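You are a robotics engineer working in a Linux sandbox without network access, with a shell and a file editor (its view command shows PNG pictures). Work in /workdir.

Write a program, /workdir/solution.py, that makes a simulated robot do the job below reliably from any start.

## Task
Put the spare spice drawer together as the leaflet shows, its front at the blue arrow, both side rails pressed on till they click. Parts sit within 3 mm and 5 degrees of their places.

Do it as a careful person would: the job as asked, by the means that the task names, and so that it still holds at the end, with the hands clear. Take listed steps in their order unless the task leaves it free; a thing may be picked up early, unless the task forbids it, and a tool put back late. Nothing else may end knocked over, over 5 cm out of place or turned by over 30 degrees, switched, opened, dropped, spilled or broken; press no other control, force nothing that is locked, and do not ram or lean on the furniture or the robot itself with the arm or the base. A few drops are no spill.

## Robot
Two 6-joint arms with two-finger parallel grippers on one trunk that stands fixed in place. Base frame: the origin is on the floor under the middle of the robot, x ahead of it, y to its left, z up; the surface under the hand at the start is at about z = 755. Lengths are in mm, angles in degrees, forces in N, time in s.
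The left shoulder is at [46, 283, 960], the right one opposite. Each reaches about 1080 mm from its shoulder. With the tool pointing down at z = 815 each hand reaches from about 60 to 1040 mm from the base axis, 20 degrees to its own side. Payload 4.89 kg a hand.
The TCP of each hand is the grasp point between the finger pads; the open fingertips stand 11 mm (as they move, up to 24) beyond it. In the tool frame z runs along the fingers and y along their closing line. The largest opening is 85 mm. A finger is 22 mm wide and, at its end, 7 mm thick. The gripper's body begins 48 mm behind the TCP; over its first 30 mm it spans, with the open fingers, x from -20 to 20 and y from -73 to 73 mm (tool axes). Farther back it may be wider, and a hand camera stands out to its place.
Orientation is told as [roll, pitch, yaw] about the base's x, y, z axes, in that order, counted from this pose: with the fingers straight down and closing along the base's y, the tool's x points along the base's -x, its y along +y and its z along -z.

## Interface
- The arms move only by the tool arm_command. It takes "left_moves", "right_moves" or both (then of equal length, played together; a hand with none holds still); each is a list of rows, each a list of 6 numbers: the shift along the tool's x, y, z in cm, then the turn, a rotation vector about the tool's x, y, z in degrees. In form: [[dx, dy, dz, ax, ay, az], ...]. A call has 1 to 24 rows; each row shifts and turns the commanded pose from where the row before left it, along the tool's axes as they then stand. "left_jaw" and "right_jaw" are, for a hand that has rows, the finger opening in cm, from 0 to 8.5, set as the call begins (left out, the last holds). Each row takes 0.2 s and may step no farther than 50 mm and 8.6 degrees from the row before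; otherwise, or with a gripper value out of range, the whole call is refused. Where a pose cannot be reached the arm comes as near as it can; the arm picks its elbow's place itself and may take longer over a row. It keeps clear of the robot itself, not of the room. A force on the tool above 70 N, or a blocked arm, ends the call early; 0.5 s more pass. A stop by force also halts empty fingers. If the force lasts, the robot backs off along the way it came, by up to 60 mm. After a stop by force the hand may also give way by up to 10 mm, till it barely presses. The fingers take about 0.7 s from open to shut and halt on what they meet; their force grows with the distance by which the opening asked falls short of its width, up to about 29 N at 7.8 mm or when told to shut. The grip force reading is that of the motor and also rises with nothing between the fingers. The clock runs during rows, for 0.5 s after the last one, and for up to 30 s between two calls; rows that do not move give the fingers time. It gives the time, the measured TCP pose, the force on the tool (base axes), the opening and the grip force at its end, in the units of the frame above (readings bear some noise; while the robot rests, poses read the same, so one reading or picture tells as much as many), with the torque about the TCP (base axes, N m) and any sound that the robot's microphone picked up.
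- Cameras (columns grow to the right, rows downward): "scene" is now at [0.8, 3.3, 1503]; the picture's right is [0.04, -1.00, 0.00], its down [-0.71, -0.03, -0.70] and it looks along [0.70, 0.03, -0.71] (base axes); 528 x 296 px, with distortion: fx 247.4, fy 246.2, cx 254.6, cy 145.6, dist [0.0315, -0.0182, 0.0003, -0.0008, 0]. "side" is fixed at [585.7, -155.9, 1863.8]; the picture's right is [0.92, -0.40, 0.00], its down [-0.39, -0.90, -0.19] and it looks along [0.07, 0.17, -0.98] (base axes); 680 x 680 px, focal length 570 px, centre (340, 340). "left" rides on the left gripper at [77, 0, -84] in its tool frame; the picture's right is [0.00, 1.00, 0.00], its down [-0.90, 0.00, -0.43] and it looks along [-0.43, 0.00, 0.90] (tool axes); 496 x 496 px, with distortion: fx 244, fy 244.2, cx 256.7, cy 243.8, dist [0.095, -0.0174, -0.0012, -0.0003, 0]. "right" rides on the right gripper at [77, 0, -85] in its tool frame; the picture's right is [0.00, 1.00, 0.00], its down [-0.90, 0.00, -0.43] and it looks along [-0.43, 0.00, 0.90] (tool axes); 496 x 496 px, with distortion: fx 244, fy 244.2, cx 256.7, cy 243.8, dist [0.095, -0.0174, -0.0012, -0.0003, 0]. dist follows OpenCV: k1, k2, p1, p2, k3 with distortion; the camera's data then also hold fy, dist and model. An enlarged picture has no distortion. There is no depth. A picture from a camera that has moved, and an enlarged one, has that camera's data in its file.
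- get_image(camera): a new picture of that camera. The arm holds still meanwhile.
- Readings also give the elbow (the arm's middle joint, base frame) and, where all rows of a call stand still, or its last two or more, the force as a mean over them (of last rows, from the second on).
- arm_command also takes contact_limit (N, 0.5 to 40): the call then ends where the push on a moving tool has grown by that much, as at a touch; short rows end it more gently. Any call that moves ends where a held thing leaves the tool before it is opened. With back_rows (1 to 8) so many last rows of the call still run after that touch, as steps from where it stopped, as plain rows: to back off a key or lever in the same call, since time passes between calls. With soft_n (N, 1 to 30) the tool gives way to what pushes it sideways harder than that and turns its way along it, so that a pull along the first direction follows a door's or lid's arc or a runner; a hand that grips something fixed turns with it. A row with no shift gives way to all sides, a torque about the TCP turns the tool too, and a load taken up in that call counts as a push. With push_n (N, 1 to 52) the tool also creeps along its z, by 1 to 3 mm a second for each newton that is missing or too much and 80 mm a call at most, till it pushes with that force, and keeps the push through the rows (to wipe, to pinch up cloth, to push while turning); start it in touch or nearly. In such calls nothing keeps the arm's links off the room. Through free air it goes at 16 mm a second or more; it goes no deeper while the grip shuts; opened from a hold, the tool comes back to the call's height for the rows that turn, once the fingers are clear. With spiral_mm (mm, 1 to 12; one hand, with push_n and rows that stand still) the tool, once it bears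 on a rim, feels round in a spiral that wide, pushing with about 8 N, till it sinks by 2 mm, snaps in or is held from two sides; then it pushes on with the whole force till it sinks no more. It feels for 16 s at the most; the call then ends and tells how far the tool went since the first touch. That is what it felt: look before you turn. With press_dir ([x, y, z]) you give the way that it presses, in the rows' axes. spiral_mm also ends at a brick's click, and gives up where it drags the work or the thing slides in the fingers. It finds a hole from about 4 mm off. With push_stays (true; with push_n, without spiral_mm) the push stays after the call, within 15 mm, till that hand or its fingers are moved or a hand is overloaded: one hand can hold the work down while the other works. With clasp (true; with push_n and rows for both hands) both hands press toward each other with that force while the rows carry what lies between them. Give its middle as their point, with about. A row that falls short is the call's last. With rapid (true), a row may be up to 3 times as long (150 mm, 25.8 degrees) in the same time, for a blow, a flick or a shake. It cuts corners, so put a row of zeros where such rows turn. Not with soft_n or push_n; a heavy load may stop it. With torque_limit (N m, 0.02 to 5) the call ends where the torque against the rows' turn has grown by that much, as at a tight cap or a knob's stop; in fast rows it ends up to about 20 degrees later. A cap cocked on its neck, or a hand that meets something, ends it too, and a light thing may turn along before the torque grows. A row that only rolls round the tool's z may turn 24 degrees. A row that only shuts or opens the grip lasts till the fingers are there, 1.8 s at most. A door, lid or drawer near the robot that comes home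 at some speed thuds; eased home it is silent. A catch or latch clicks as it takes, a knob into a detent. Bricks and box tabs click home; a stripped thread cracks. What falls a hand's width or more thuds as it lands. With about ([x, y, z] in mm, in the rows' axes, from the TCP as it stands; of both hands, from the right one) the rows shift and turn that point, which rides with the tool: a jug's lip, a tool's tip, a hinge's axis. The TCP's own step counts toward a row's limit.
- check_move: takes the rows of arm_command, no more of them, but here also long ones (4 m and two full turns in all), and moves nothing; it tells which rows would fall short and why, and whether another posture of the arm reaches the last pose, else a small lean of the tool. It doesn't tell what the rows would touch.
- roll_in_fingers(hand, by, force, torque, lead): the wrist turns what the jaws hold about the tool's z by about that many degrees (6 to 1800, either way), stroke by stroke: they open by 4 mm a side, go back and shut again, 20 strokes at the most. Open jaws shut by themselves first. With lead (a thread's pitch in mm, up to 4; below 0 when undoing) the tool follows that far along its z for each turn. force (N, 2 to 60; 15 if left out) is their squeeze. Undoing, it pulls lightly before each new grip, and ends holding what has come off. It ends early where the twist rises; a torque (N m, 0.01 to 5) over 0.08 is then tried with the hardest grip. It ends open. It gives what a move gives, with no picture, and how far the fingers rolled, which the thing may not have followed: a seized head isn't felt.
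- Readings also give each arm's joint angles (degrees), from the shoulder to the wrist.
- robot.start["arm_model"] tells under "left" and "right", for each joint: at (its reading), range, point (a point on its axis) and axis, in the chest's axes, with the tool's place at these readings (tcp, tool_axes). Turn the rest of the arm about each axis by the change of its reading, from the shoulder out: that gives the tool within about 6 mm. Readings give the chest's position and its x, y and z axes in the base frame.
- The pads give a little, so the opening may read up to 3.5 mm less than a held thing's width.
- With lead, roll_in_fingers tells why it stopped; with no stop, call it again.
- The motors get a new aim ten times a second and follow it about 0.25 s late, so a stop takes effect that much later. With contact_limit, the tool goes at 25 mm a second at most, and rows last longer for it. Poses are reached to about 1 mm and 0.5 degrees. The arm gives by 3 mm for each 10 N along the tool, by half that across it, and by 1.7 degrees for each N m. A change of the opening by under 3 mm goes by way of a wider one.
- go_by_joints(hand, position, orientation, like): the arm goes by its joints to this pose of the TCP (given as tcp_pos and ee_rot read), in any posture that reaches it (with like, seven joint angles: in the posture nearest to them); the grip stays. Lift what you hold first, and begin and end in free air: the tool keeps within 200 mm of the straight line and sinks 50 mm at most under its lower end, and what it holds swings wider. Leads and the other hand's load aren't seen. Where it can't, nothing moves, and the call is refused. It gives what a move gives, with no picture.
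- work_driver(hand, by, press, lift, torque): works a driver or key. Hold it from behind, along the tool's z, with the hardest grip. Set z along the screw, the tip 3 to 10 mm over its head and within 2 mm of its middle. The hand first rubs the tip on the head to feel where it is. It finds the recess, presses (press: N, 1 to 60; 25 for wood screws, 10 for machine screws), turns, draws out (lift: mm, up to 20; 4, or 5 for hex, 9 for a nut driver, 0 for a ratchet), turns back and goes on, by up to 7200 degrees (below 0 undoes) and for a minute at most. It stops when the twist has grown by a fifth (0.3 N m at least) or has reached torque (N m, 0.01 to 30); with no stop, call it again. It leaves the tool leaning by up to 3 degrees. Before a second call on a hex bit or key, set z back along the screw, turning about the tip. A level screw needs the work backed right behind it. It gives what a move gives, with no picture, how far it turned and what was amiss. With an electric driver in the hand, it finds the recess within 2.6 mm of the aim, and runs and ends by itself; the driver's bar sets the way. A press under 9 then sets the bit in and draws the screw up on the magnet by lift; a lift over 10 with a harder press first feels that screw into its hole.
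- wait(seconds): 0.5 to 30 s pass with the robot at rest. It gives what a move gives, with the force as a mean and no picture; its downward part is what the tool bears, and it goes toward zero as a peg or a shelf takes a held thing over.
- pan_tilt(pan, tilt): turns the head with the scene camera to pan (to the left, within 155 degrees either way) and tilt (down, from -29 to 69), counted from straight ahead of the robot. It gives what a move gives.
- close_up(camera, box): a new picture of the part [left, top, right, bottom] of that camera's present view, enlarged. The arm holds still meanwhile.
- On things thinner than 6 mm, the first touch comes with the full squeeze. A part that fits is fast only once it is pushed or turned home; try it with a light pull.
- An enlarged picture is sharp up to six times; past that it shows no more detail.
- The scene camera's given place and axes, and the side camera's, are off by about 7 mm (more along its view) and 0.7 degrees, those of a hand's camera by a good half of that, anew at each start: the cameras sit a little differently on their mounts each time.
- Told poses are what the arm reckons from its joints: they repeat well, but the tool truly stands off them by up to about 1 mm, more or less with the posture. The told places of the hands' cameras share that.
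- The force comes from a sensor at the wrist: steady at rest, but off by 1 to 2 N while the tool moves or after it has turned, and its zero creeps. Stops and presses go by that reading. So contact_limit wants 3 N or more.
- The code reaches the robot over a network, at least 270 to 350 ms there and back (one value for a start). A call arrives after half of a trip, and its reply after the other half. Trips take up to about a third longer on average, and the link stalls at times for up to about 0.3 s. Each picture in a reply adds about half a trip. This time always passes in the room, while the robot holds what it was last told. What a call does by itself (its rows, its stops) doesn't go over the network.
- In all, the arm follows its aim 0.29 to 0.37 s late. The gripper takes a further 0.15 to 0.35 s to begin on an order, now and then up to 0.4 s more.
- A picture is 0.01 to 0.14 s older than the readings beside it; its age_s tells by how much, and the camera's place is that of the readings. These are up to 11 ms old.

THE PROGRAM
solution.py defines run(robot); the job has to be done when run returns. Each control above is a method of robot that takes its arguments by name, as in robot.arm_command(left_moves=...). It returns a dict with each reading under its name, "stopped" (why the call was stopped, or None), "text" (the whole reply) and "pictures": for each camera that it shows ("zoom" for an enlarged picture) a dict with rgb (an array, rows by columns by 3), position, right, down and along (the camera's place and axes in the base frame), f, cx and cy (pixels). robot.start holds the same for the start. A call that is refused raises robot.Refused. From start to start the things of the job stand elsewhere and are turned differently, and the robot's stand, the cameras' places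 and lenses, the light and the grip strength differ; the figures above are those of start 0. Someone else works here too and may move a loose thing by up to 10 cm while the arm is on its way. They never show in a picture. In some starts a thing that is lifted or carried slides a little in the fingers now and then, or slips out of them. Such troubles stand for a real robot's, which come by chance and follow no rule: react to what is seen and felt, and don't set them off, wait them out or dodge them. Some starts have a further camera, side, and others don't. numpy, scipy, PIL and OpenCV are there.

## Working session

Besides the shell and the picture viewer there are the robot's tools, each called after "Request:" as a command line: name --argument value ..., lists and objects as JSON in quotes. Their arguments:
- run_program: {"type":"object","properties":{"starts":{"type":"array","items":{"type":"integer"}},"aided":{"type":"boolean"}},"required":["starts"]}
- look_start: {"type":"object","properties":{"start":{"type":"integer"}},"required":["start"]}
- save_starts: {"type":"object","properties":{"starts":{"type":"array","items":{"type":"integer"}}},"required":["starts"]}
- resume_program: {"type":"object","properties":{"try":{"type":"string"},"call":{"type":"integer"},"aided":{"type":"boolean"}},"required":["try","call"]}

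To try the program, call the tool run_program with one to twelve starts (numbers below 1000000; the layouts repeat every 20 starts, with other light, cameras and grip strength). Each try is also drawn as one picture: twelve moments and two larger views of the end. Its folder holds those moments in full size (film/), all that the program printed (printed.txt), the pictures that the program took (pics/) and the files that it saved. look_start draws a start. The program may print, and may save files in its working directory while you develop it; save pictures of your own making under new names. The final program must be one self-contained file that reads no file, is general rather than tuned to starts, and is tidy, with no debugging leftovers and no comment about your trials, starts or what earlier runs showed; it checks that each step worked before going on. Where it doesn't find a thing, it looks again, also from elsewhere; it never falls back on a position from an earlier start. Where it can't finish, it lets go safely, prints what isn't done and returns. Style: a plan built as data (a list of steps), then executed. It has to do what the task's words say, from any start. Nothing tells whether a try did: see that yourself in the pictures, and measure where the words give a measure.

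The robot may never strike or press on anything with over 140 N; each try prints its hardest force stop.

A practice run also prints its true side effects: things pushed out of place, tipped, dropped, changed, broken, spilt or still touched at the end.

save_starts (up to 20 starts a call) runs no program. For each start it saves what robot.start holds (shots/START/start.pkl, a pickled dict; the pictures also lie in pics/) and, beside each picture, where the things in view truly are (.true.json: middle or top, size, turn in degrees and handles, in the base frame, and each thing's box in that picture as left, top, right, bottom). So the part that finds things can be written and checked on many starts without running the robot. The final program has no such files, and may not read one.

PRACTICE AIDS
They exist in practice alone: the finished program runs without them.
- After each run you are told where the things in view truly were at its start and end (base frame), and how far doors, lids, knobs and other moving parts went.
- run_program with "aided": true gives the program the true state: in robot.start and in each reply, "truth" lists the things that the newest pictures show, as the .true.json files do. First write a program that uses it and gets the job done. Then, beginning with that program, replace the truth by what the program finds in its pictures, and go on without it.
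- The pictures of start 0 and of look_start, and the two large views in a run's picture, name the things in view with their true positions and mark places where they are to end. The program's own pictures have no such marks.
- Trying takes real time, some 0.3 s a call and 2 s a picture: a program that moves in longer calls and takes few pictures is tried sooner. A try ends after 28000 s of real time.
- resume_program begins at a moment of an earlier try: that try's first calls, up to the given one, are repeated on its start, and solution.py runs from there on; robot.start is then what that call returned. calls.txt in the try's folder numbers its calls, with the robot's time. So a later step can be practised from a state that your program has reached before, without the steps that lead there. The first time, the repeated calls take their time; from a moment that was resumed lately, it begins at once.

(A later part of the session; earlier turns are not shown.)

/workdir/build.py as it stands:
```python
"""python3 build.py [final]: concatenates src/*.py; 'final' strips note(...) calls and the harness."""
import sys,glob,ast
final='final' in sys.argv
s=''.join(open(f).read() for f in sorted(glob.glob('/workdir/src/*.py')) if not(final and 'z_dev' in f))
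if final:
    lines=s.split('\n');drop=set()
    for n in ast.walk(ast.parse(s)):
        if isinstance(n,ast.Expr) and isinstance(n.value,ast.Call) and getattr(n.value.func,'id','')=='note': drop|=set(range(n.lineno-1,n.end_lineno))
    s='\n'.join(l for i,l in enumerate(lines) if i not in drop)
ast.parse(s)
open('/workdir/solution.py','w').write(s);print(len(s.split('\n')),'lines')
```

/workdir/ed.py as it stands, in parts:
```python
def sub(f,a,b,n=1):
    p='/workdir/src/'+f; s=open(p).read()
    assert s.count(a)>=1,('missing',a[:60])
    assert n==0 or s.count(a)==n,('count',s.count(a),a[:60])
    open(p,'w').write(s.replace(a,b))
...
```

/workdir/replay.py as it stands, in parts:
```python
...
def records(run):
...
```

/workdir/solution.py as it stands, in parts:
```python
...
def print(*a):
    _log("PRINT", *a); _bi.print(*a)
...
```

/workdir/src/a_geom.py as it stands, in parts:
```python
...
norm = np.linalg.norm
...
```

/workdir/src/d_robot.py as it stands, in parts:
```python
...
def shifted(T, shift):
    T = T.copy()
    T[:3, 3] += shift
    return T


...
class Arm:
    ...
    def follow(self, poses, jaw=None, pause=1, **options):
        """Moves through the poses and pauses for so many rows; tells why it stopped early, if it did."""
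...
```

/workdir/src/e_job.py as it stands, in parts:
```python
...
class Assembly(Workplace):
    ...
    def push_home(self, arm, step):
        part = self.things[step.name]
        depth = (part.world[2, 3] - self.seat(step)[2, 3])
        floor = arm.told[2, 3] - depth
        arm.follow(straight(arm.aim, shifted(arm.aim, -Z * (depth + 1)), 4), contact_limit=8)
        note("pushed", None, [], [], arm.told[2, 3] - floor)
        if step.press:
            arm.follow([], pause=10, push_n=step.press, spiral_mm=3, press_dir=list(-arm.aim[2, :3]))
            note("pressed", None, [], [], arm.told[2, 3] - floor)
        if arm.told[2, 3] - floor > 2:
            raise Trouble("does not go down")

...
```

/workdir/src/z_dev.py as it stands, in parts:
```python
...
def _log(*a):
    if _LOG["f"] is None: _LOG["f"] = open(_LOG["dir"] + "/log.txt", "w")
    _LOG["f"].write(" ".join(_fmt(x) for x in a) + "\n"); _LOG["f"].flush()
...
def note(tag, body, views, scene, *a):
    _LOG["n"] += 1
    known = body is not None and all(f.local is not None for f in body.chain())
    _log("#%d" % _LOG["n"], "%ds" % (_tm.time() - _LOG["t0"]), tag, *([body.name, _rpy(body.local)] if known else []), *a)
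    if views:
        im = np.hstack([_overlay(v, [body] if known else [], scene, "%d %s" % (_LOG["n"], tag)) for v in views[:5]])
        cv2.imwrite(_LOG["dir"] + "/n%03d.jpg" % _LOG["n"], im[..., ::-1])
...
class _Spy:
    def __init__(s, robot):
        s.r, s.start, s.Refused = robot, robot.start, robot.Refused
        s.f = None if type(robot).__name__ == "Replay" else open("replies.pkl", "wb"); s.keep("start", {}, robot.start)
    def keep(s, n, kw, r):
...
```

View /workdir/runs/008_start0/film.png

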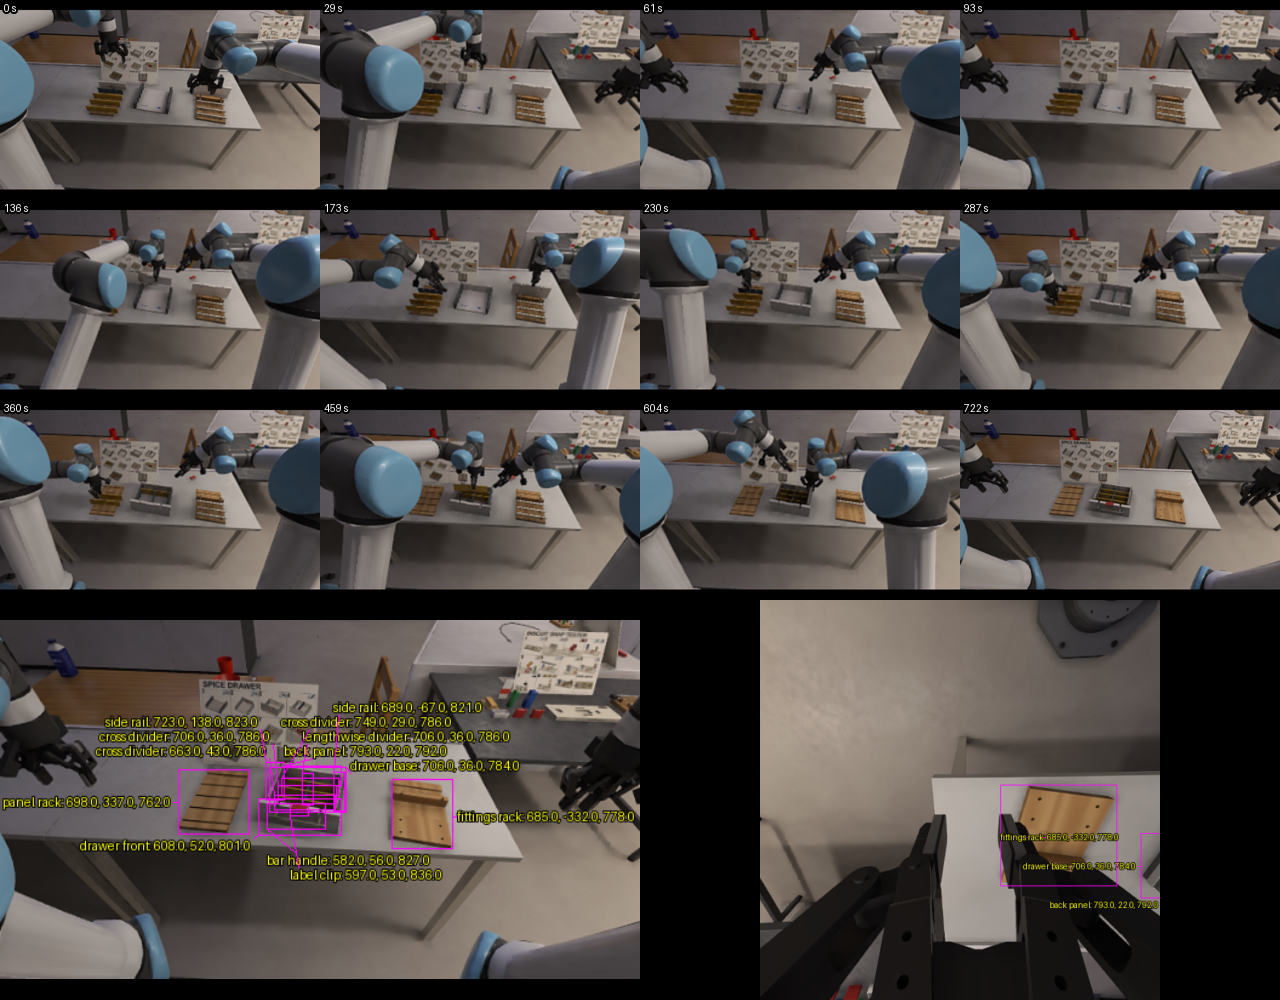

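```bash
cd /workdir && sed -n '178,300p' runs/008_start0/log.txt | cut -c1-330
```

```text
  c192 t479 L n4 {'jaw': 1.5} [663.1, 18.2, 806.8] [-0.2, -0.1, -98.9] F [0.0, 0.0, -0.2] w 14.80
  c193 t481 L n6  [662.9, 18.3, 862.1] [-0.2, -0.1, -99.0] F [-0.3, -0.4, -0.1] w 14.80
#82 709s settle front cross divider [-43.31 -0.01 8.07 -0.08 0.05 -179.95] M(0.95 0.86) M(0.95 0.85) M(0.95 0.83)
#83 709s seated [0.31 0.01 0.07 -0.08 0.05 0.05]
#84 709s hold right 9.43 [0.00 0.00 13.50 127.28 -127.28 0.00]
  c197 t490 R n11 {'jaw': 3.0} [621.8, -321.6, 863.9] [0.8, -0.1, 81.2] F [-0.4, 0.4, -0.2] w 29.50
  c198 t493 L n10 {'jaw': 8.5} [676.8, 267.4, 1077.6] [0.6, -36.1, -70.4] F [-0.7, 2.1, 0.2] w 85.30
  c199 t494 L n2  [679.0, 267.7, 1078.2] [0.1, -35.9, -70.0] F [-0.4, 1.3, 0.7] w 85.30
#85 727s settle left side rail [-63.72 0.27 37.96 -0.44 -1.26 -0.12] M(0.75 0.58) M(0.77 0.53) M(0.77 0.54)
  c203 t500 R n2 {'jaw': 2.8} [621.7, -321.4, 840.2] [-0.1, -0.2, 81.2] F [-0.3, 0.4, 0.0] w 27.70
  c204 t503 R n3 {'contact_limit': 8} [621.7, -321.4, 804.4] [0.0, -0.2, 81.2] F [0.2, 0.1, 0.2] w 27.70
  c205 t505 R n4 {'jaw': 0.0} [621.7, -321.4, 804.5] [-0.1, -0.3, 81.2] F [-0.2, 0.3, 0.2] w 11.50
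  c206 t507 R n4  [621.8, -321.4, 834.5] [-0.1, -0.2, 81.2] F [0.0, -0.2, -1.1] w 11.50
  c207 t514 R n24  [726.2, 135.6, 875.0] [0.0, 0.1, -8.8] F [-1.8, -0.5, -1.9] w 11.50
#86 760s settle base [709.66 33.22 755.80 -0.02 -0.04 -8.75] M(0.63 0.52) M(0.63 0.52) M(0.63 0.52)
#87 762s settle left side rail [0.24 -0.40 11.51 179.66 -0.82 -90.13] M(0.72 0.58) M(0.73 0.59) M(0.73 0.59)
#88 763s line left side rail [0.49 -0.93 11.32 179.51 -0.04 -90.01] M(0.74 0.64) M(0.72 0.63) [0.37 0.35 14.18 -0.62 0.07 0.09] [709.60 32.55 755.77 -0.02 -0.04 -8.87]
  c211 t523 R n4  [726.0, 135.8, 861.1] [0.1, -0.6, -9.3] F [-1.8, -0.9, -1.9] w 11.50
#89 779s line left side rail [0.21 -0.86 11.65 179.44 -0.10 -89.94] M(0.80 0.71) M(0.69 0.47) [-0.06 0.30 -0.18 0.01 0.23 -0.44] [709.65 32.48 755.75 -0.02 -0.03 -8.92]
  c215 t528 R n6 {'contact_limit': 8} [726.0, 135.8, 845.7] [0.1, -0.6, -9.2] F [0.7, 0.9, 0.5] w 11.50 heard: snap stopped in row 6 (right hand): the force on the tool changed by as much as was asked; the commanded pose now lies on the row's line, as far along as the tool got
#90 784s pushed 0.42
  c216 t537 R n10 {'push_n': 40, 'spiral_mm': 3, 'press_dir': [0.0, -0.0, 1.0]} [724.4, 137.9, 837.5] [0.0, -0.8, -8.6] F [-1.9, -0.5, 2.3] w 11.50 the right tool went since the first touch: [-1.7, 2.0, -8.3] heard: pop stopped in row 10 (right hand): it sank and bears again, or is held from two sides; the commanded pose is now 
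#91 804s pressed -7.78
  c217 t539 R n4 {'jaw': 2.2} [724.5, 137.7, 836.6] [0.1, -0.9, -8.7] F [-0.1, 0.1, 0.2] w 21.20
  c218 t541 R n6  [724.1, 137.7, 890.7] [0.0, -0.9, -8.7] F [0.1, 0.3, -0.1] w 21.20
  c219 t542 R n2  [725.0, 137.7, 892.6] [0.0, -0.9, -8.7] F [0.0, 0.2, -0.2] w 21.20
#92 819s settle left side rail [-0.47 106.24 82.27 0.01 0.73 -90.06] M(0.63 0.43) M(0.68 0.39) M(0.63 0.25)
#93 819s seated [-2.24 -0.47 4.27 0.01 0.73 -0.06]
#94 819s hold right 4.44 [0.00 0.00 13.50 127.28 -127.28 0.00]
  c223 t552 R n20 {'jaw': 3.0} [571.5, -314.1, 864.4] [-0.5, -0.1, 81.2] F [1.9, 1.2, 1.1] w 30.20
  c224 t555 L n7 {'jaw': 8.5} [647.8, 63.2, 1077.3] [0.0, -35.9, -70.0] F [-0.2, 1.4, 0.3] w 85.30
#95 837s settle right side rail [-113.76 2.14 36.86 -0.35 -0.47 -0.05] M(0.72 0.47) M(0.73 0.46) M(0.73 0.48)
  c228 t561 R n2 {'jaw': 2.8} [572.8, -314.0, 841.0] [0.2, 0.0, 81.2] F [1.5, 1.1, 1.7] w 28.40
  c229 t564 R n3 {'contact_limit': 8} [572.9, -314.1, 805.9] [0.2, 0.0, 81.2] F [0.1, -0.2, 0.2] w 28.40
  c230 t566 R n4 {'jaw': 0.0} [572.9, -314.1, 805.9] [0.2, 0.0, 81.2] F [-0.1, -0.1, 0.3] w 11.50
  c231 t568 R n4  [573.5, -314.2, 836.2] [0.2, 0.0, 81.2] F [0.2, -0.2, -1.2] w 11.50
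  c232 t574 R n22  [695.4, -69.1, 875.6] [0.3, -0.1, -8.3] F [-1.5, -0.5, -2.1] w 11.50
#96 869s settle base [707.84 34.88 755.76 -0.02 -0.04 -8.35] M(0.62 0.43) M(0.62 0.43) M(0.63 0.43)
#97 872s settle right side rail [-0.01 -0.72 12.77 -179.94 -0.25 -90.11] M(0.79 0.72) M(0.79 0.72) M(0.80 0.73)
#98 872s line right side rail [0.10 -0.85 12.68 179.90 0.13 -90.03] M(0.81 0.71) M(0.64 0.50) [1.30 3.02 12.95 -0.04 0.17 0.11] [707.86 34.83 755.76 -0.02 -0.04 -8.38]
  c236 t584 R n4  [692.8, -67.5, 863.1] [-0.2, -0.2, -8.3] F [-1.6, -0.3, -1.8] w 11.50
#99 889s line right side rail [0.20 -0.82 13.07 179.89 -0.15 -90.01] M(0.89 0.80) M(0.61 0.19) [0.16 0.15 0.31 0.06 -0.04 0.05] [707.81 34.89 755.75 -0.02 -0.04 -8.34]
  c240 t588 R n6 {'contact_limit': 8} [692.8, -67.6, 847.1] [-0.3, -0.1, -8.3] F [-0.4, -1.0, 4.2] w 11.50 heard: snap
#100 893s pushed 0.31
  c241 t600 R n10 {'push_n': 40, 'spiral_mm': 3, 'press_dir': [0.0, 0.0, 1.0]} [690.1, -67.0, 837.7] [0.2, -1.9, -9.2] F [-2.1, -0.6, 2.0] w 11.50 the right tool went since the first touch: [-2.5, 0.5, -9.5] heard: pop stopped in row 10 (right hand): it sank and bears again, or is held from two sides; the commanded pose is now t
#101 924s pressed -9.09
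  c242 t602 R n4 {'jaw': 2.2} [690.2, -67.1, 836.8] [0.3, -1.8, -9.2] F [-0.6, -0.2, 0.1] w 21.20
  c243 t604 R n6  [690.2, -67.1, 891.7] [0.3, -1.8, -9.2] F [-0.1, -0.1, -1.0] w 21.20
#102 937s settle right side rail [-3.17 -104.44 77.15 -0.01 1.39 -90.79] M(0.81 0.69) M(0.81 0.69) M(0.81 0.70)
#103 937s seated [0.44 -3.17 -0.85 0.00 1.39 -0.79]
#104 938s hold right 30.35 [0.00 -27.47 11.63 -120.95 120.95 12.71]
  c247 t615 R n21 {'jaw': 3.0} [673.2, -359.0, 861.7] [-4.0, -11.5, 81.7] F [1.4, 1.2, 0.4] w 30.20
  c248 t616 R n2  [672.2, -357.6, 862.8] [-4.0, -11.5, 81.7] F [1.1, 0.9, 0.3] w 30.20
  c249 t619 L n7 {'jaw': 8.5} [514.1, 189.3, 1072.7] [0.2, -35.7, -70.1] F [0.2, 1.7, -0.2] w 85.30
#105 957s settle bar handle [-6.69 1.31 36.69 0.29 -3.38 0.18] M(0.68 0.52) M(0.70 0.56) M(0.67 0.35)
  c253 t625 R n2 {'jaw': 2.8} [672.6, -356.6, 839.1] [-3.6, -12.3, 82.0] F [1.3, 0.8, 0.9] w 28.40
  c254 t628 R n3 {'contact_limit': 8} [672.7, -356.7, 804.1] [-3.6, -12.3, 82.0] F [-0.2, -0.1, 0.1] w 28.40
  c255 t630 R n4 {'jaw': 0.0} [672.8, -356.7, 804.2] [-3.7, -12.3, 82.0] F [0.3, -0.5, 0.3] w 11.50
  c256 t631 R n4  [672.9, -356.7, 833.7] [-3.6, -12.3, 82.0] F [0.2, -0.3, -1.3] w 11.50
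  c257 t637 R n20  [555.9, 30.4, 886.7] [-1.1, -12.1, 81.7] F [-0.2, -0.1, -0.8] w 11.50
#106 989s settle base [706.61 35.86 755.76 -0.00 -0.04 -9.42] M(0.52 0.36) M(0.70 0.62) M(0.70 0.62)
#107 991s settle bar handle [-23.40 -0.23 16.17 167.52 -0.22 -89.94] M(0.66 0.49) M(0.66 0.49) M(0.66 0.49)
#108 991s line bar handle [-23.61 -0.23 16.35 167.70 -0.09 -90.08] M(0.73 0.64) M(0.75 0.73) [1.62 -3.49 12.78 -0.29 0.05 1.00] [707.01 35.74 755.73 -0.00 -0.04 -9.43]
  c261 t646 R n4  [554.7, 34.2, 873.8] [-1.0, -12.5, 80.6] F [-0.2, -0.4, -0.7] w 11.50
#109 1007s line bar handle [-23.70 -0.09 15.97 167.61 -0.21 -89.96] M(0.71 0.62) M(0.75 0.71) [0.21 0.18 0.04 0.02 0.34 -0.17] [706.87 35.67 755.71 0.00 -0.04 -9.46]
  c265 t652 R n10 {'contact_limit': 8} [555.4, 34.1, 839.0] [-1.4, -12.5, 80.8] F [3.5, -0.3, 0.4] w 11.50
#110 1014s pushed -0.76
  c266 t654 R n4 {'jaw': 2.2} [555.4, 34.1, 838.9] [-1.4, -12.4, 80.8] F [-0.1, 0.2, -0.5] w 21.60
  c267 t656 R n6  [554.3, 34.3, 893.8] [-1.4, -12.4, 80.8] F [0.0, -0.1, -0.9] w 21.60
#111 1028s settle bar handle [-57.14 -0.17 65.21 -0.09 -4.02 -0.14] M(0.63 0.52) M(0.63 0.52) M(0.63 0.52)
#112 1028s seated [0.96 -0.17 -2.79 -0.09 -4.02 -0.14]
#113 1028s hold right 26.25 [0.00 3.47 29.34 120.95 -120.95 12.71]
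  c271 t666 R n17 {'jaw': 3.9} [960.6, -256.5, 844.9] [0.0, 12.1, 125.0] F [1.1, -0.3, 0.9] w 39.60
  c272 t667 R n2  [960.6, -257.6, 844.6] [0.0, 12.0, 125.0] F [1.0, -0.3, 0.8] w 39.60
  c273 t669 L n6 {'jaw': 8.5} [537.7, 223.6, 1035.8] [-0.2, -47.9, -69.9] F [-0.5, 2.0, 0.1] w 85.30
#114 1047s settle label clip [962.22 -260.27 755.37 -0.96 -1.19 34.12] M(0.72 0.46) M(0.70 0.40) M(0.70 0.42)
  c277 t675 R n3 {'jaw': 3.9} [959.9, -257.7, 819.5] [-0.1, 11.1, 124.4] F [0.9, -0.3, 1.1] w 39.60
  c278 t678 R n3 {'contact_limit': 8} [960.1, -257.8, 784.7] [-0.1, 11.1, 124.5] F [0.1, 0.0, 0.1] w 39.60
  c279 t680 R n4 {'jaw': 0.0} [960.1, -257.8, 784.9] [-0.1, 11.1, 124.5] F [0.3, 0.0, 0.4] w 23.00
  c280 t681 R n4  [959.9, -257.9, 814.5] [-0.1, 11.1, 124.5] F [-0.1, -0.5, -0.7] w 23.00
  c281 t688 R n23  [597.9, 56.9, 896.4] [-1.0, 11.6, 80.6] F [-0.6, -0.4, -0.4] w 23.00
#115 1078s settle base [705.66 35.98 755.69 0.01 -0.03 -9.09] M(0.62 0.49) M(0.62 0.50) M(0.62 0.50)
#116 1081s settle label clip [-2.20 -0.51 28.62 -167.85 0.42 -89.68] M(0.83 0.70) M(0.83 0.66) M(0.83 0.70)
#117 1081s line label clip [-1.99 -0.38 28.43 -168.99 0.09 -90.00] M(0.89 0.79) M(0.70 0.58) [0.68 -0.69 13.88 -0.73 0.06 0.25] [706.59 35.91 755.66 0.01 -0.03 -9.39]
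  c285 t698 R n4  [597.7, 57.1, 882.6] [-0.9, 11.1, 80.1] F [-0.6, -0.6, -0.5] w 23.00
#118 1097s line label clip [-1.78 -0.60 27.90 -168.99 0.47 -89.69] M(0.85 0.73) M(0.71 0.56) [0.55 -0.49 -0.03 -0.27 -0.33 -0.52] [706.52 35.85 755.64 0.01 -0.03 -9.36]
  c289 t703 R n9 {'contact_limit': 8} [597.6, 57.0, 854.2] [-1.0, 11.1, 80.2] F [0.5, 0.2, 0.7] w 23.00 stopped in row 9 (right hand): the force on the tool changed by as much as was asked; the commanded pose now lies on the row's line, as far along as the tool got
#119 1102s pushed 0.58
  c290 t705 R n4 {'jaw': 3.3} [597.6, 57.0, 854.2] [-1.0, 11.1, 80.1] F [0.1, 0.3, 0.0] w 33.10
  c291 t708 R n6  [597.7, 56.8, 908.8] [-1.0, 11.1, 80.1] F [0.2, 0.0, -0.2] w 33.10
#120 1114s settle label clip [-18.95 -0.26 64.54 0.01 -1.02 -0.12] M(0.84 0.71) M(0.84 0.70) M(0.84 0.70)
#121 1114s seated [0.05 -0.26 0.54 0.01 -1.02 -0.12]
  c295 t716 L n17  [450.2, 519.9, 1060.7] [0.1, 0.2, -0.1] F [2.3, 1.4, 3.4] w 85.30
  c296 t722 R n20  [449.7, -519.7, 1060.7] [0.0, 0.0, 0.1] F [-1.4, 0.3, -1.7] w 33.10
END 1125s
```

```bash
cd /workdir && sed -n '208,220p' runs/008_start0/calls.txt | cut -c1-200; cat explib.py; cat ed.py; grep -n "c21[56] " runs/008_start0/log.txt; ls runs/008_start0/pics | head -5; du -sh runs/008_start0; df -h /workdir | tail -1
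```

```text
208 513.8 s close_up
209 514.4 s close_up
210 515.0 s close_up
211 523.2 s arm_command
212 523.5 s close_up
213 524.0 s close_up
214 524.5 s close_up
215 527.6 s arm_command
216 536.7 s arm_command
217 538.9 s arm_command
218 541.0 s arm_command
219 542.4 s arm_command
220 542.7 s close_up
import numpy as np, pickle, cv2
from scipy.spatial.transform import Rotation as Rot
from PIL import Image
R0=np.diag([-1.,1,-1])
def rot_of(rpy): return Rot.from_euler('xyz',rpy,degrees=True).as_matrix()@R0
def Rz(a): return Rot.from_euler('z',a,degrees=True).as_matrix()
def proj(c,P):
    d=np.atleast_2d(P)-c['position']; q=d@np.array([c['right'],c['down'],c['along']]).T
    x=q[:,0]/q[:,2];y=q[:,1]/q[:,2]
    if 'dist' in c:
        k1,k2,p1,p2,k3=c['dist'];r=x*x+y*y;g=1+k1*r+k2*r*r
        x,y=x*g+2*p1*x*y+p2*(r+2*x*x),y*g+p1*(r+2*y*y)+2*p2*x*y
    return np.c_[c['cx']+c['f']*x,c['cy']+c.get('fy',c['f'])*y],q[:,2]
class A:
    def __init__(s,robot):
        s.r=robot; s.last=robot.start;s.pics={}
        s.p={h:np.array(robot.start[h+'_tcp_pos']) for h in('left','right')}
        s.R={h:rot_of(robot.start[h+'_ee_rot']) for h in('left','right')}
    def go(s,h,p,rpy,**kw):
        p=np.array(p,float);R=rot_of(rpy) if np.ndim(rpy)==1 else rpy
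        rv=Rot.from_matrix(s.R[h].T@R).as_rotvec(degrees=True)
        n=int(max(1,np.ceil(np.linalg.norm(p-s.p[h])/45),np.ceil(np.linalg.norm(rv)/8)))
        rows=[];Rc=s.R[h]
        for i in range(n):
            rows.append(list(Rc.T@(p-s.p[h])/n/10)+list(rv/n)); Rc=Rc@Rot.from_rotvec(rv/n,degrees=True).as_matrix()
        rows+=[[0]*6]*3;n+=3
        for i in range(0,n,24):
            s.last=s.r.arm_command(**{h+'_moves':[[float(x) for x in r] for r in rows[i:i+24]]},**kw)
        s.p[h]=p;s.R[h]=R
        print(h,p.round(1),s.last[h+'_tcp_pos'],s.last[h+'_ee_rot'],s.last['stopped'])
    def shot(s,h,name):
        r=s.r.get_image(camera=h); s.c=r['pictures'][h]; s.keep(name,s.c); s.h=h
    def keep(s,name,c):
        s.pics[name]=c; Image.fromarray(c['rgb']).save('x_'+name+'.png')
    def zoom(s,name,P,size):
        uv,z=proj(s.c,np.array(P,float)); r=size/2*s.c['f']/z[0]; u,v=uv[0]
        H,W=s.c['rgb'].shape[:2]
        box=[int(max(0,u-r)),int(max(0,v-r)),int(min(W,u+r)),int(min(H,v+r))]
        try: s.keep(name,s.r.close_up(camera=s.h,box=box)['pictures']['zoom'])
        except s.r.Refused as e: print(name,box,e)
    def view(s,h,name,P,dist,az,el,off=12):
        """camera at dist from P, looking along azimuth az, el degrees down; P is off degrees above centre"""
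        R=rot_of([0,-(90-25.5-el+off),az])
        d=np.array([np.cos(np.radians(az))*np.cos(np.radians(el)),np.sin(np.radians(az))*np.cos(np.radians(el)),-np.sin(np.radians(el))])
        s.go(h,np.array(P)-d*dist-R@[77,0,-84.5],R); s.shot(h,name)
    def save(s): pickle.dump(s.pics,open('pics.pkl','wb'))
def sub(f,a,b,n=1):
    p='/workdir/src/'+f; s=open(p).read()
    assert s.count(a)>=1,('missing',a[:60])
    assert n==0 or s.count(a)==n,('count',s.count(a),a[:60])
    open(p,'w').write(s.replace(a,b))
def between(f,a,b,new):
    p='/workdir/src/'+f; s=open(p).read()
    assert s.count(a)==1,('count',s.count(a),a)
    i=s.index(a); j=s.index(b,i+1) if b else len(s)
    open(p,'w').write(s[:i]+new+s[j:])
197:  c215 t528 R n6 {'contact_limit': 8} [726.0, 135.8, 845.7] [0.1, -0.6, -9.2] F [0.7, 0.9, 0.5] w 11.50 heard: snap stopped in row 6 (right hand): the force on the tool changed by as much as was asked; the commanded pose now lies on the row's line, as far along as the tool got
199:  c216 t537 R n10 {'push_n': 40, 'spiral_mm': 3, 'press_dir': [0.0, -0.0, 1.0]} [724.4, 137.9, 837.5] [0.0, -0.8, -8.6] F [-1.9, -0.5, 2.3] w 11.50 the right tool went since the first touch: [-1.7, 2.0, -8.3] heard: pop stopped in row 10 (right hand): it sank and bears again, or is held from two sides; the commanded pose is now the measured one
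000_left.json
000_left.png
000_right.json
000_right.png
000_scene.json
57M	runs/008_start0
/dev/vda        252G  1.7G   80G   2% /
```

```bash
cd /workdir && cat explib.py > solution.py && cat >> solution.py <<'EOF'
def run(robot):
    def mv(dz,n=1,**kw):
        r=robot.arm_command(right_moves=[[0,0,dz/10/n,0,0,0]]*n+[[0]*6]*3,**kw)
        ex=[l for l in r['text'].split('\n') if not l.startswith(('left','right','chest','head','time_s'))]
        print(dz,kw,r['right_tcp_pos'],r['right_force'],r['right_wrist_torque'],[e[:40] for e in ex], {k:r[k] for k in r if 'hear' in k or 'sound' in k})
        return r
    mv(0)
    mv(10,3)
    for i in range(9): mv(1)
    for i in range(12): mv(-1)
    for i in range(11): r=mv(1)
    print([k for k in r])
EOF
```

```text
(no output)
```

Request:
resume_program --try "008_start0" --call 214 --aided true

```text
start 0: the program ran to its end; ended at 585 s after 34 calls; force stops 0; side effects: dr rail1 is still touched; picture: runs/009_start0/film.png
truly, at the start (base frame, mm): drawer base middle [709.0, 33.0, 784.0], turned -99.0 degrees; back panel middle [805.0, 331.0, 790.0], turned -93.0 degrees; drawer front middle [789.0, -348.0, 806.0], turned -99.0 degrees; lengthwise divider middle [753.0, 334.0, 784.0], turned -93.0 degrees; cross divider middle [698.0, 337.0, 784.0], turned -93.0 degrees; cross divider middle [643.0, 340.0, 784.0], turned -93.0 degrees; cross divider middle [588.0, 344.0, 784.0], turned -93.0 degrees; bar handle middle [699.0, -334.0, 793.0], turned -99.0 degrees; label clip middle [961.0, -261.0, 766.0], turned -55.0 degrees; side rail middle [572.0, -314.0, 780.0], turned -9.0 degrees; side rail middle [621.0, -322.0, 780.0], turned -9.0 degrees; fittings rack middle [685.0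, -332.0, 778.0], turned -99.0 degrees; panel rack middle [698.0, 337.0, 762.0], turned -93.0 degrees; leaflet middle [970.0, 224.0, 888.0], turned -91.0 degrees
truly, at the end (base frame, mm): drawer base middle [709.0, 33.0, 784.0], turned -99.0 degrees; back panel middle [795.0, 20.0, 792.0], turned -99.0 degrees; drawer front middle [611.0, 48.0, 801.0], turned -99.0 degrees; lengthwise divider middle [709.0, 33.0, 786.0], turned 171.0 degrees; cross divider middle [666.0, 40.0, 786.0], turned 81.0 degrees; cross divider middle [709.0, 33.0, 786.0], turned 81.0 degrees; cross divider middle [752.0, 26.0, 786.0], turned 81.0 degrees; bar handle middle [699.0, -334.0, 793.0], turned -99.0 degrees; label clip middle [961.0, -261.0, 766.0], turned -55.0 degrees; side rail middle [572.0, -314.0, 780.0], turned -9.0 degrees; side rail middle [725.0, 136.0, 822.0], turned -99.0 degrees; panel rack middle [698.0, 337.0, 762.0], turned -93.0 degrees; leaflet middle [970.0, 224.0, 888.0], turned -91.0 degrees
} [726.1, 135.9, 846.8] [-1.7, -1.0, 1.2] [0.06, -0.37, 0.13] [] {}
1 {} [725.8, 135.9, 845.9] [-1.8, -0.3, 1.5] [-0.08, -0.36, 0.14] ['heard: snap'] {'heard': 'snap'}
1 {} [725.8, 135.9, 845.9] [-2.0, -0.6, 3.4] [-0.06, -0.34, 0.14] [] {}
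1 {} [725.8, 135.9, 845.9] [-2.5, -0.9, 5.9] [-0.09, -0.32, 0.13] [] {}
-1 {} [725.9, 135.9, 845.9] [-1.7, -0.6, 3.6] [-0.06, -0.3, 0.12] [] {}
-1 {} [725.9, 135.9, 845.9] [-1.5, -0.2, 2.0] [-0.07, -0.34, 0.12] [] {}
-1 {} [725.9, 135.9, 845.9] [-1.2, 0.0, -0.9] [-0.07, -0.33, 0.13] [] {}
-1 {} [725.9, 135.9, 845.9] [-1.5, -0.2, -3.8] [-0.06, -0.34, 0.12] [] {}
-1 {} [725.9, 135.9, 845.9] [-1.8, -0.3, -6.9] [-0.05, -0.32, 0.12] [] {}
-1 {} [726.1, 135.8, 848.7] [-1.7, -0.7, -2.3] [0.02, -0.35, 0.09] ['heard: pop'] {'heard': 'pop'}
-1 {} [726.0, 135.8, 849.4] [-1.8, -0.6, -2.3] [0.01, -0.36, 0.1] [] {}
-1 {} [726.0, 135.7, 850.2] [-1.9, -0.4, -2.4] [-0.02, -0.37, 0.1] [] {}
-1 {} [726.0, 135.8, 851.5] [-1.8, -0.6, -2.3] [-0.01, -0.36, 0.08] [] {}
-1 {} [725.9, 135.8, 852.3] [-1.6, -0.6, -2.5] [0.02, -0.35, 0.1] [] {}
-1 {} [725.9, 135.9, 853.3] [-1.7, -0.5, -2.5] [-0.05, -0.35, 0.09] [] {}
-1 {} [726.0, 135.9, 854.7] [-1.8, -0.6, -2.5] [0.0, -0.37, 0.09] [] {}
1 {} [726.0, 135.8, 853.2] [-1.7, -0.8, -2.2] [0.01, -0.36, 0.1] [] {}
1 {} [725.9, 136.1, 851.9] [-1.7, -0.6, -2.0] [0.0, -0.35, 0.11] [] {}
1 {} [726.1, 135.9, 850.7] [-1.6, -0.6, -1.8] [0.0, -0.32, 0.1] [] {}
1 {} [726.1, 135.9, 850.8] [-1.7, -0.5, -1.9] [-0.01, -0.34, 0.1] [] {}
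1 {} [725.9, 136.1, 849.1] [-1.6, -0.5, -2.2] [-0.01, -0.33, 0.12] [] {}
1 {} [726.1, 135.9, 848.2] [-1.8, -0.7, -1.8] [0.0, -0.37, 0.12] [] {}
1 {} [726.1, 135.9, 847.1] [-1.8, -0.7, -1.9] [-0.01, -0.39, 0.12] [] {}
1 {} [726.2, 135.9, 847.1] [-1.7, -0.6, -2.1] [-0.01, -0.37, 0.12] [] {}
1 {} [726.2, 135.9, 846.8] [-1.7, -0.8, 0.9] [0.02, -0.37, 0.13] [] {}
1 {} [725.7, 135.8, 845.7] [-2.4, -0.7, 1.6] [0.0, -0.37, 0.13] ['heard: snap'] {'heard': 'snap'}
1 {} [725.7, 135.8, 845.7] [-1.8, -0.7, 3.2] [-0.01, -0.31, 0.13] [] {}
['stopped', 'text', 'time_s', 'left_tcp_pos', 'left_ee_rot', 'left_force', 'left_mean force', 'left_wrist_torque', 'left_width', 'left_finger_force', 'left_joint angles', 'left_elbow', 'right_tcp_pos', 'right_ee_rot', 'right_force', 'right_mean force', 'right_wrist_torque', 'right_width', 'right_finger_force', 'right_joint angles', 'right_elbow', "right joints allow a turn about the tool's z of", 'chest position', 'chest axes', 'head pan, tilt', 'truth', 'pictures']
```

```bash
cd /workdir
python3 - <<'EOF'
import pickle
from replay import records
r=records(8)
print(len(r)); print(r[40][2]['truth'][:2]); print([t['name'] for t in r[40][2]['truth']]); print([k for k in r[41][2]])
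EOF
```

```text
297
[{'name': 'drawer base', 'centre': [709.0, 33.0, 784.0], 'size': [234.0, 200.0, 58.0], 'yaw': -99.0, 'tilt': 0, 'foot_top_z': [755.0, 813.0]}, {'name': 'back panel', 'centre': [797.0, 18.0, 861.0], 'size': [195.0, 13.0, 58.0], 'yaw': -99.0, 'tilt': 0, 'foot_top_z': [832.0, 891.0]}]
['drawer base', 'back panel', 'drawer front', 'lengthwise divider', 'cross divider', 'cross divider', 'cross divider', 'bar handle', 'label clip', 'side rail', 'side rail', 'leaflet', 'fittings rack', 'panel rack']
['stopped', 'text', '1.07 times; it has an f, cx and cy of its own', 'truth', 'pictures']
```

```bash
cd /workdir && python3 - <<'EOF'
from ed import *
sub('e_job.py','''        if step.press:
            arm.follow([], pause=10, push_n=step.press, spiral_mm=3, press_dir=list(-arm.aim[2, :3]))
            note("pressed", None, [], [], arm.told[2, 3] - floor)
''','''        if step.press:
            arm.follow([shifted(arm.told, -Z * 3)], pause=2)
            arm.follow([arm.told], pause=2)
            note("pressed", None, [], [], arm.told[2, 3] - floor)
''')
sub('z_dev.py','''            return r
        return call
''','''            for t in r.get("truth", []):
                key = np.r_[t["centre"], t["yaw"], t["tilt"]]
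                old = s.known.setdefault(t["name"], [])
                if not any(norm(key - o) < 2.5 for o in old):
                    if len(old) >= {"cross divider": 3, "side rail": 2}.get(t["name"], 1): _log("      truth", t["name"], t["centre"], t["yaw"], t["tilt"])
                    old.append(key)
            return r
        return call
''')
sub('z_dev.py','''        s.r, s.start, s.Refused = robot, robot.start, robot.Refused
''','''        s.r, s.start, s.Refused, s.known = robot, robot.start, robot.Refused, {}
''')
EOF
python3 build.py
```

```text
1337 lines
```

Request:
run_program --starts '[1,2,3,5]' --aided true

```text
start 1: the program ran to its end; ended at 570 s after 254 calls; force stops 0; side effects: none; picture: runs/010_start1/film.png
truly, at the start (base frame, mm): drawer base middle [683.0, -29.0, 784.0], turned -94.0 degrees; back panel middle [754.0, 205.0, 790.0], turned -112.0 degrees; drawer front middle [802.0, -419.0, 806.0], turned -102.0 degrees; lengthwise divider middle [706.0, 225.0, 784.0], turned -112.0 degrees; cross divider middle [655.0, 246.0, 784.0], turned -112.0 degrees; cross divider middle [604.0, 267.0, 784.0], turned -112.0 degrees; cross divider middle [553.0, 288.0, 784.0], turned -112.0 degrees; bar handle middle [713.0, -400.0, 793.0], turned -102.0 degrees; label clip middle [624.0, -191.0, 766.0], turned 167.0 degrees; side rail middle [586.0, -373.0, 780.0], turned -12.0 degrees; side rail middle [635.0, -384.0, 780.0], turned -12.0 degrees; panel rack middle [655.0, 246.0, 762.0], turned -112.0 degrees; fittings rack middle [699.0, -397.0, 778.0], turned -102.0 degrees; leaflet middle [926.0, 170.0, 888.0], turned -90.0 degrees
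truly, at the end (base frame, mm): drawer base middle [682.0, -30.0, 784.0], turned -94.0 degrees; back panel middle [769.0, -35.0, 792.0], turned -94.0 degrees; drawer front middle [583.0, -23.0, 801.0], turned -94.0 degrees; lengthwise divider middle [682.0, -30.0, 786.0], turned 176.0 degrees; cross divider middle [639.0, -27.0, 786.0], turned 86.0 degrees; cross divider middle [682.0, -30.0, 786.0], turned 86.0 degrees; cross divider middle [725.0, -32.0, 786.0], turned 86.0 degrees; bar handle middle [490.0, -22.0, 763.0], turned -82.0 degrees; label clip middle [624.0, -191.0, 766.0], turned 167.0 degrees; side rail middle [674.0, -133.0, 822.0], turned -94.0 degrees; side rail middle [690.0, 74.0, 822.0], turned -94.0 degrees; panel rack middle [655.0, 246.0, 762.0], turned -112.0 degrees; fittings rack middle [699.0, -397.0, 778.0], turned -102.0 degrees; leaflet middle [926.0, 170.0, 888.0], turned -90.0 degrees
in run
    job.carry_out(step)
    ~~~~~~~~~~~~~^^^^^^
  File "solution.py", line 1257, in carry_out
    hold, seat = self.choose_hold(step)
                 ~~~~~~~~~~~~~~~~^^^^^^
  File "solution.py", line 1189, in choose_hold
    raise Trouble("no grip serves")
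<run_path>.Trouble: no grip serves

start 2: the program ran to its end; ended at 159 s after 48 calls; force stops 0; side effects: dr back is still touched; picture: runs/010_start2/film.png
truly, at the start (base frame, mm): drawer base middle [701.0, 0.0, 784.0], turned -86.0 degrees; back panel middle [754.0, 287.0, 790.0], turned -97.0 degrees; drawer front middle [872.0, -294.0, 806.0], turned -73.0 degrees; lengthwise divider middle [702.0, 293.0, 784.0], turned -97.0 degrees; cross divider middle [648.0, 300.0, 784.0], turned -97.0 degrees; cross divider middle [593.0, 307.0, 784.0], turned -97.0 degrees; cross divider middle [539.0, 314.0, 784.0], turned -97.0 degrees; bar handle middle [785.0, -320.0, 793.0], turned -73.0 degrees; label clip middle [548.0, 117.0, 766.0], turned 112.0 degrees; side rail middle [661.0, -357.0, 780.0], turned 17.0 degrees; side rail middle [709.0, -343.0, 780.0], turned 17.0 degrees; fittings rack middle [771.0, -324.0, 778.0], turned -73.0 degrees; panel rack middle [648.0, 300.0, 762.0], turned -97.0 degrees
truly, at the end (base frame, mm): drawer base middle [701.0, 0.0, 784.0], turned -86.0 degrees; back panel middle [789.0, 6.0, 792.0], turned -86.0 degrees; drawer front middle [872.0, -294.0, 806.0], turned -73.0 degrees; lengthwise divider middle [702.0, 293.0, 784.0], turned -97.0 degrees; cross divider middle [648.0, 300.0, 784.0], turned -97.0 degrees; cross divider middle [593.0, 307.0, 784.0], turned -97.0 degrees; cross divider middle [539.0, 314.0, 784.0], turned -97.0 degrees; bar handle middle [785.0, -320.0, 793.0], turned -73.0 degrees; label clip middle [548.0, 117.0, 766.0], turned 112.0 degrees; side rail middle [661.0, -357.0, 780.0], turned 17.0 degrees; side rail middle [709.0, -343.0, 780.0], turned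 17.0 degrees; leaflet middle [926.0, 198.0, 888.0], turned -91.0 degrees; fittings rack middle [771.0, -324.0, 778.0], turned -73.0 degrees; panel rack middle [648.0, 300.0, 762.0], turned -97.0 degrees
e 1272, in run
    job.carry_out(step)
    ~~~~~~~~~~~~~^^^^^^
  File "solution.py", line 1260, in carry_out
    self.push_home(hold.arm, step)
    ~~~~~~~~~~~~~~^^^^^^^^^^^^^^^^
  File "solution.py", line 1242, in push_home
    raise Trouble("does not go down")
<run_path>.Trouble: does not go down

start 3: the program ran to its end; ended at 632 s after 286 calls; force stops 0; side effects: none; picture: runs/010_start3/film.png
truly, at the start (base frame, mm): drawer base middle [571.0, 22.0, 784.0], turned -83.0 degrees; back panel middle [659.0, 364.0, 790.0], turned -96.0 degrees; drawer front middle [767.0, -227.0, 806.0], turned -68.0 degrees; lengthwise divider middle [607.0, 369.0, 784.0], turned -96.0 degrees; cross divider middle [552.0, 375.0, 784.0], turned -96.0 degrees; cross divider middle [497.0, 380.0, 784.0], turned -96.0 degrees; cross divider middle [443.0, 386.0, 784.0], turned -96.0 degrees; bar handle middle [683.0, -261.0, 793.0], turned -68.0 degrees; label clip middle [777.0, -25.0, 766.0], turned -173.0 degrees; side rail middle [563.0, -309.0, 780.0], turned 22.0 degrees; side rail middle [609.0, -290.0, 780.0], turned 22.0 degrees; fittings rack middle [670.0, -266.0, 778.0], turned -68.0 degrees; panel rack middle [552.0, 375.0, 762.0], turned -96.0 degrees; leaflet middle [819.0, 273.0, 888.0], turned -89.0 degrees
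truly, at the end (base frame, mm): drawer base middle [570.0, 22.0, 784.0], turned -83.0 degrees; back panel middle [657.0, 33.0, 792.0], turned -83.0 degrees; drawer front middle [472.0, 10.0, 801.0], turned -83.0 degrees; lengthwise divider middle [570.0, 22.0, 786.0], turned -173.0 degrees; cross divider middle [527.0, 17.0, 786.0], turned 97.0 degrees; cross divider middle [570.0, 22.0, 786.0], turned 97.0 degrees; cross divider middle [612.0, 27.0, 786.0], turned 97.0 degrees; bar handle middle [445.0, 7.0, 827.0], turned -83.0 degrees; label clip middle [461.0, 9.0, 836.0], turned -83.0 degrees; side rail middle [583.0, -81.0, 822.0], turned 97.0 degrees; side rail middle [557.0, 125.0, 822.0], turned 97.0 degrees; panel rack middle [552.0, 375.0, 762.0], turned -96.0 degrees; fittings rack middle [669.0, -266.0, 778.0], turned -68.0 degrees

start 5: the program ran to its end; ended at 582 s after 259 calls; force stops 0; side effects: none; picture: runs/010_start5/film.png
truly, at the start (base frame, mm): drawer base middle [712.0, 112.0, 784.0], turned -164.0 degrees; back panel middle [845.0, 380.0, 790.0], turned -113.0 degrees; drawer front middle [888.0, -171.0, 806.0], turned -64.0 degrees; lengthwise divider middle [797.0, 401.0, 784.0], turned -113.0 degrees; cross divider middle [746.0, 422.0, 784.0], turned -113.0 degrees; cross divider middle [696.0, 444.0, 784.0], turned -113.0 degrees; cross divider middle [646.0, 466.0, 784.0], turned -113.0 degrees; bar handle middle [806.0, -211.0, 793.0], turned -64.0 degrees; label clip middle [898.0, 54.0, 766.0], turned -113.0 degrees; side rail middle [690.0, -268.0, 780.0], turned 26.0 degrees; side rail middle [735.0, -246.0, 780.0], turned 26.0 degrees; fittings rack middle [794.0, -217.0, 778.0],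 turned -64.0 degrees
truly, at the end (base frame, mm): drawer base middle [712.0, 113.0, 784.0], turned -164.0 degrees; back panel middle [736.0, 28.0, 792.0], turned -164.0 degrees; drawer front middle [686.0, 208.0, 801.0], turned -164.0 degrees; lengthwise divider middle [712.0, 113.0, 786.0], turned 106.0 degrees; cross divider middle [701.0, 154.0, 786.0], turned -164.0 degrees; cross divider middle [713.0, 113.0, 786.0], turned -164.0 degrees; cross divider middle [724.0, 71.0, 786.0], turned -164.0 degrees; bar handle middle [678.0, 234.0, 827.0], turned -164.0 degrees; label clip middle [898.0, 54.0, 766.0], turned -113.0 degrees; side rail middle [612.0, 85.0, 822.0], turned -164.0 degrees; side rail middle [812.0, 141.0, 822.0], turned 16.0 degrees; panel rack middle [746.0, 422.0, 762.0], turned -113.0 degrees; leaflet middle [1019.0, 334.0, 888.0], turned -89.0 degrees
in run
    job.carry_out(step)
    ~~~~~~~~~~~~~^^^^^^
  File "solution.py", line 1257, in carry_out
    hold, seat = self.choose_hold(step)
                 ~~~~~~~~~~~~~~~~^^^^^^
  File "solution.py", line 1189, in choose_hold
    raise Trouble("no grip serves")
<run_path>.Trouble: no grip serves
```

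```bash
cd /workdir; for d in runs/01[0-3]*; do echo $d; tail -n 4 $d/log.txt | cut -c1-200; done
```

```text
runs/010_start1
    raise Trouble("no grip serves")
<run_path>.Trouble: no grip serves

END 917s
runs/010_start2
    raise Trouble("does not go down")
<run_path>.Trouble: does not go down

END 254s
runs/010_start3
#119 974s seated [0.53 -0.34 -0.14 -1.39 -0.93 -0.33]
  c285 t626 L n19  [449.7, 520.2, 1058.9] [-0.3, 0.1, 0.0] F [-0.8, 1.1, 4.7] w 85.30
  c286 t632 R n24  [449.8, -520.2, 1059.6] [0.0, -0.2, 0.0] F [-1.3, -0.1, -0.5] w 33.10
END 986s
runs/010_start5
    raise Trouble("no grip serves")
<run_path>.Trouble: no grip serves

END 917s
```

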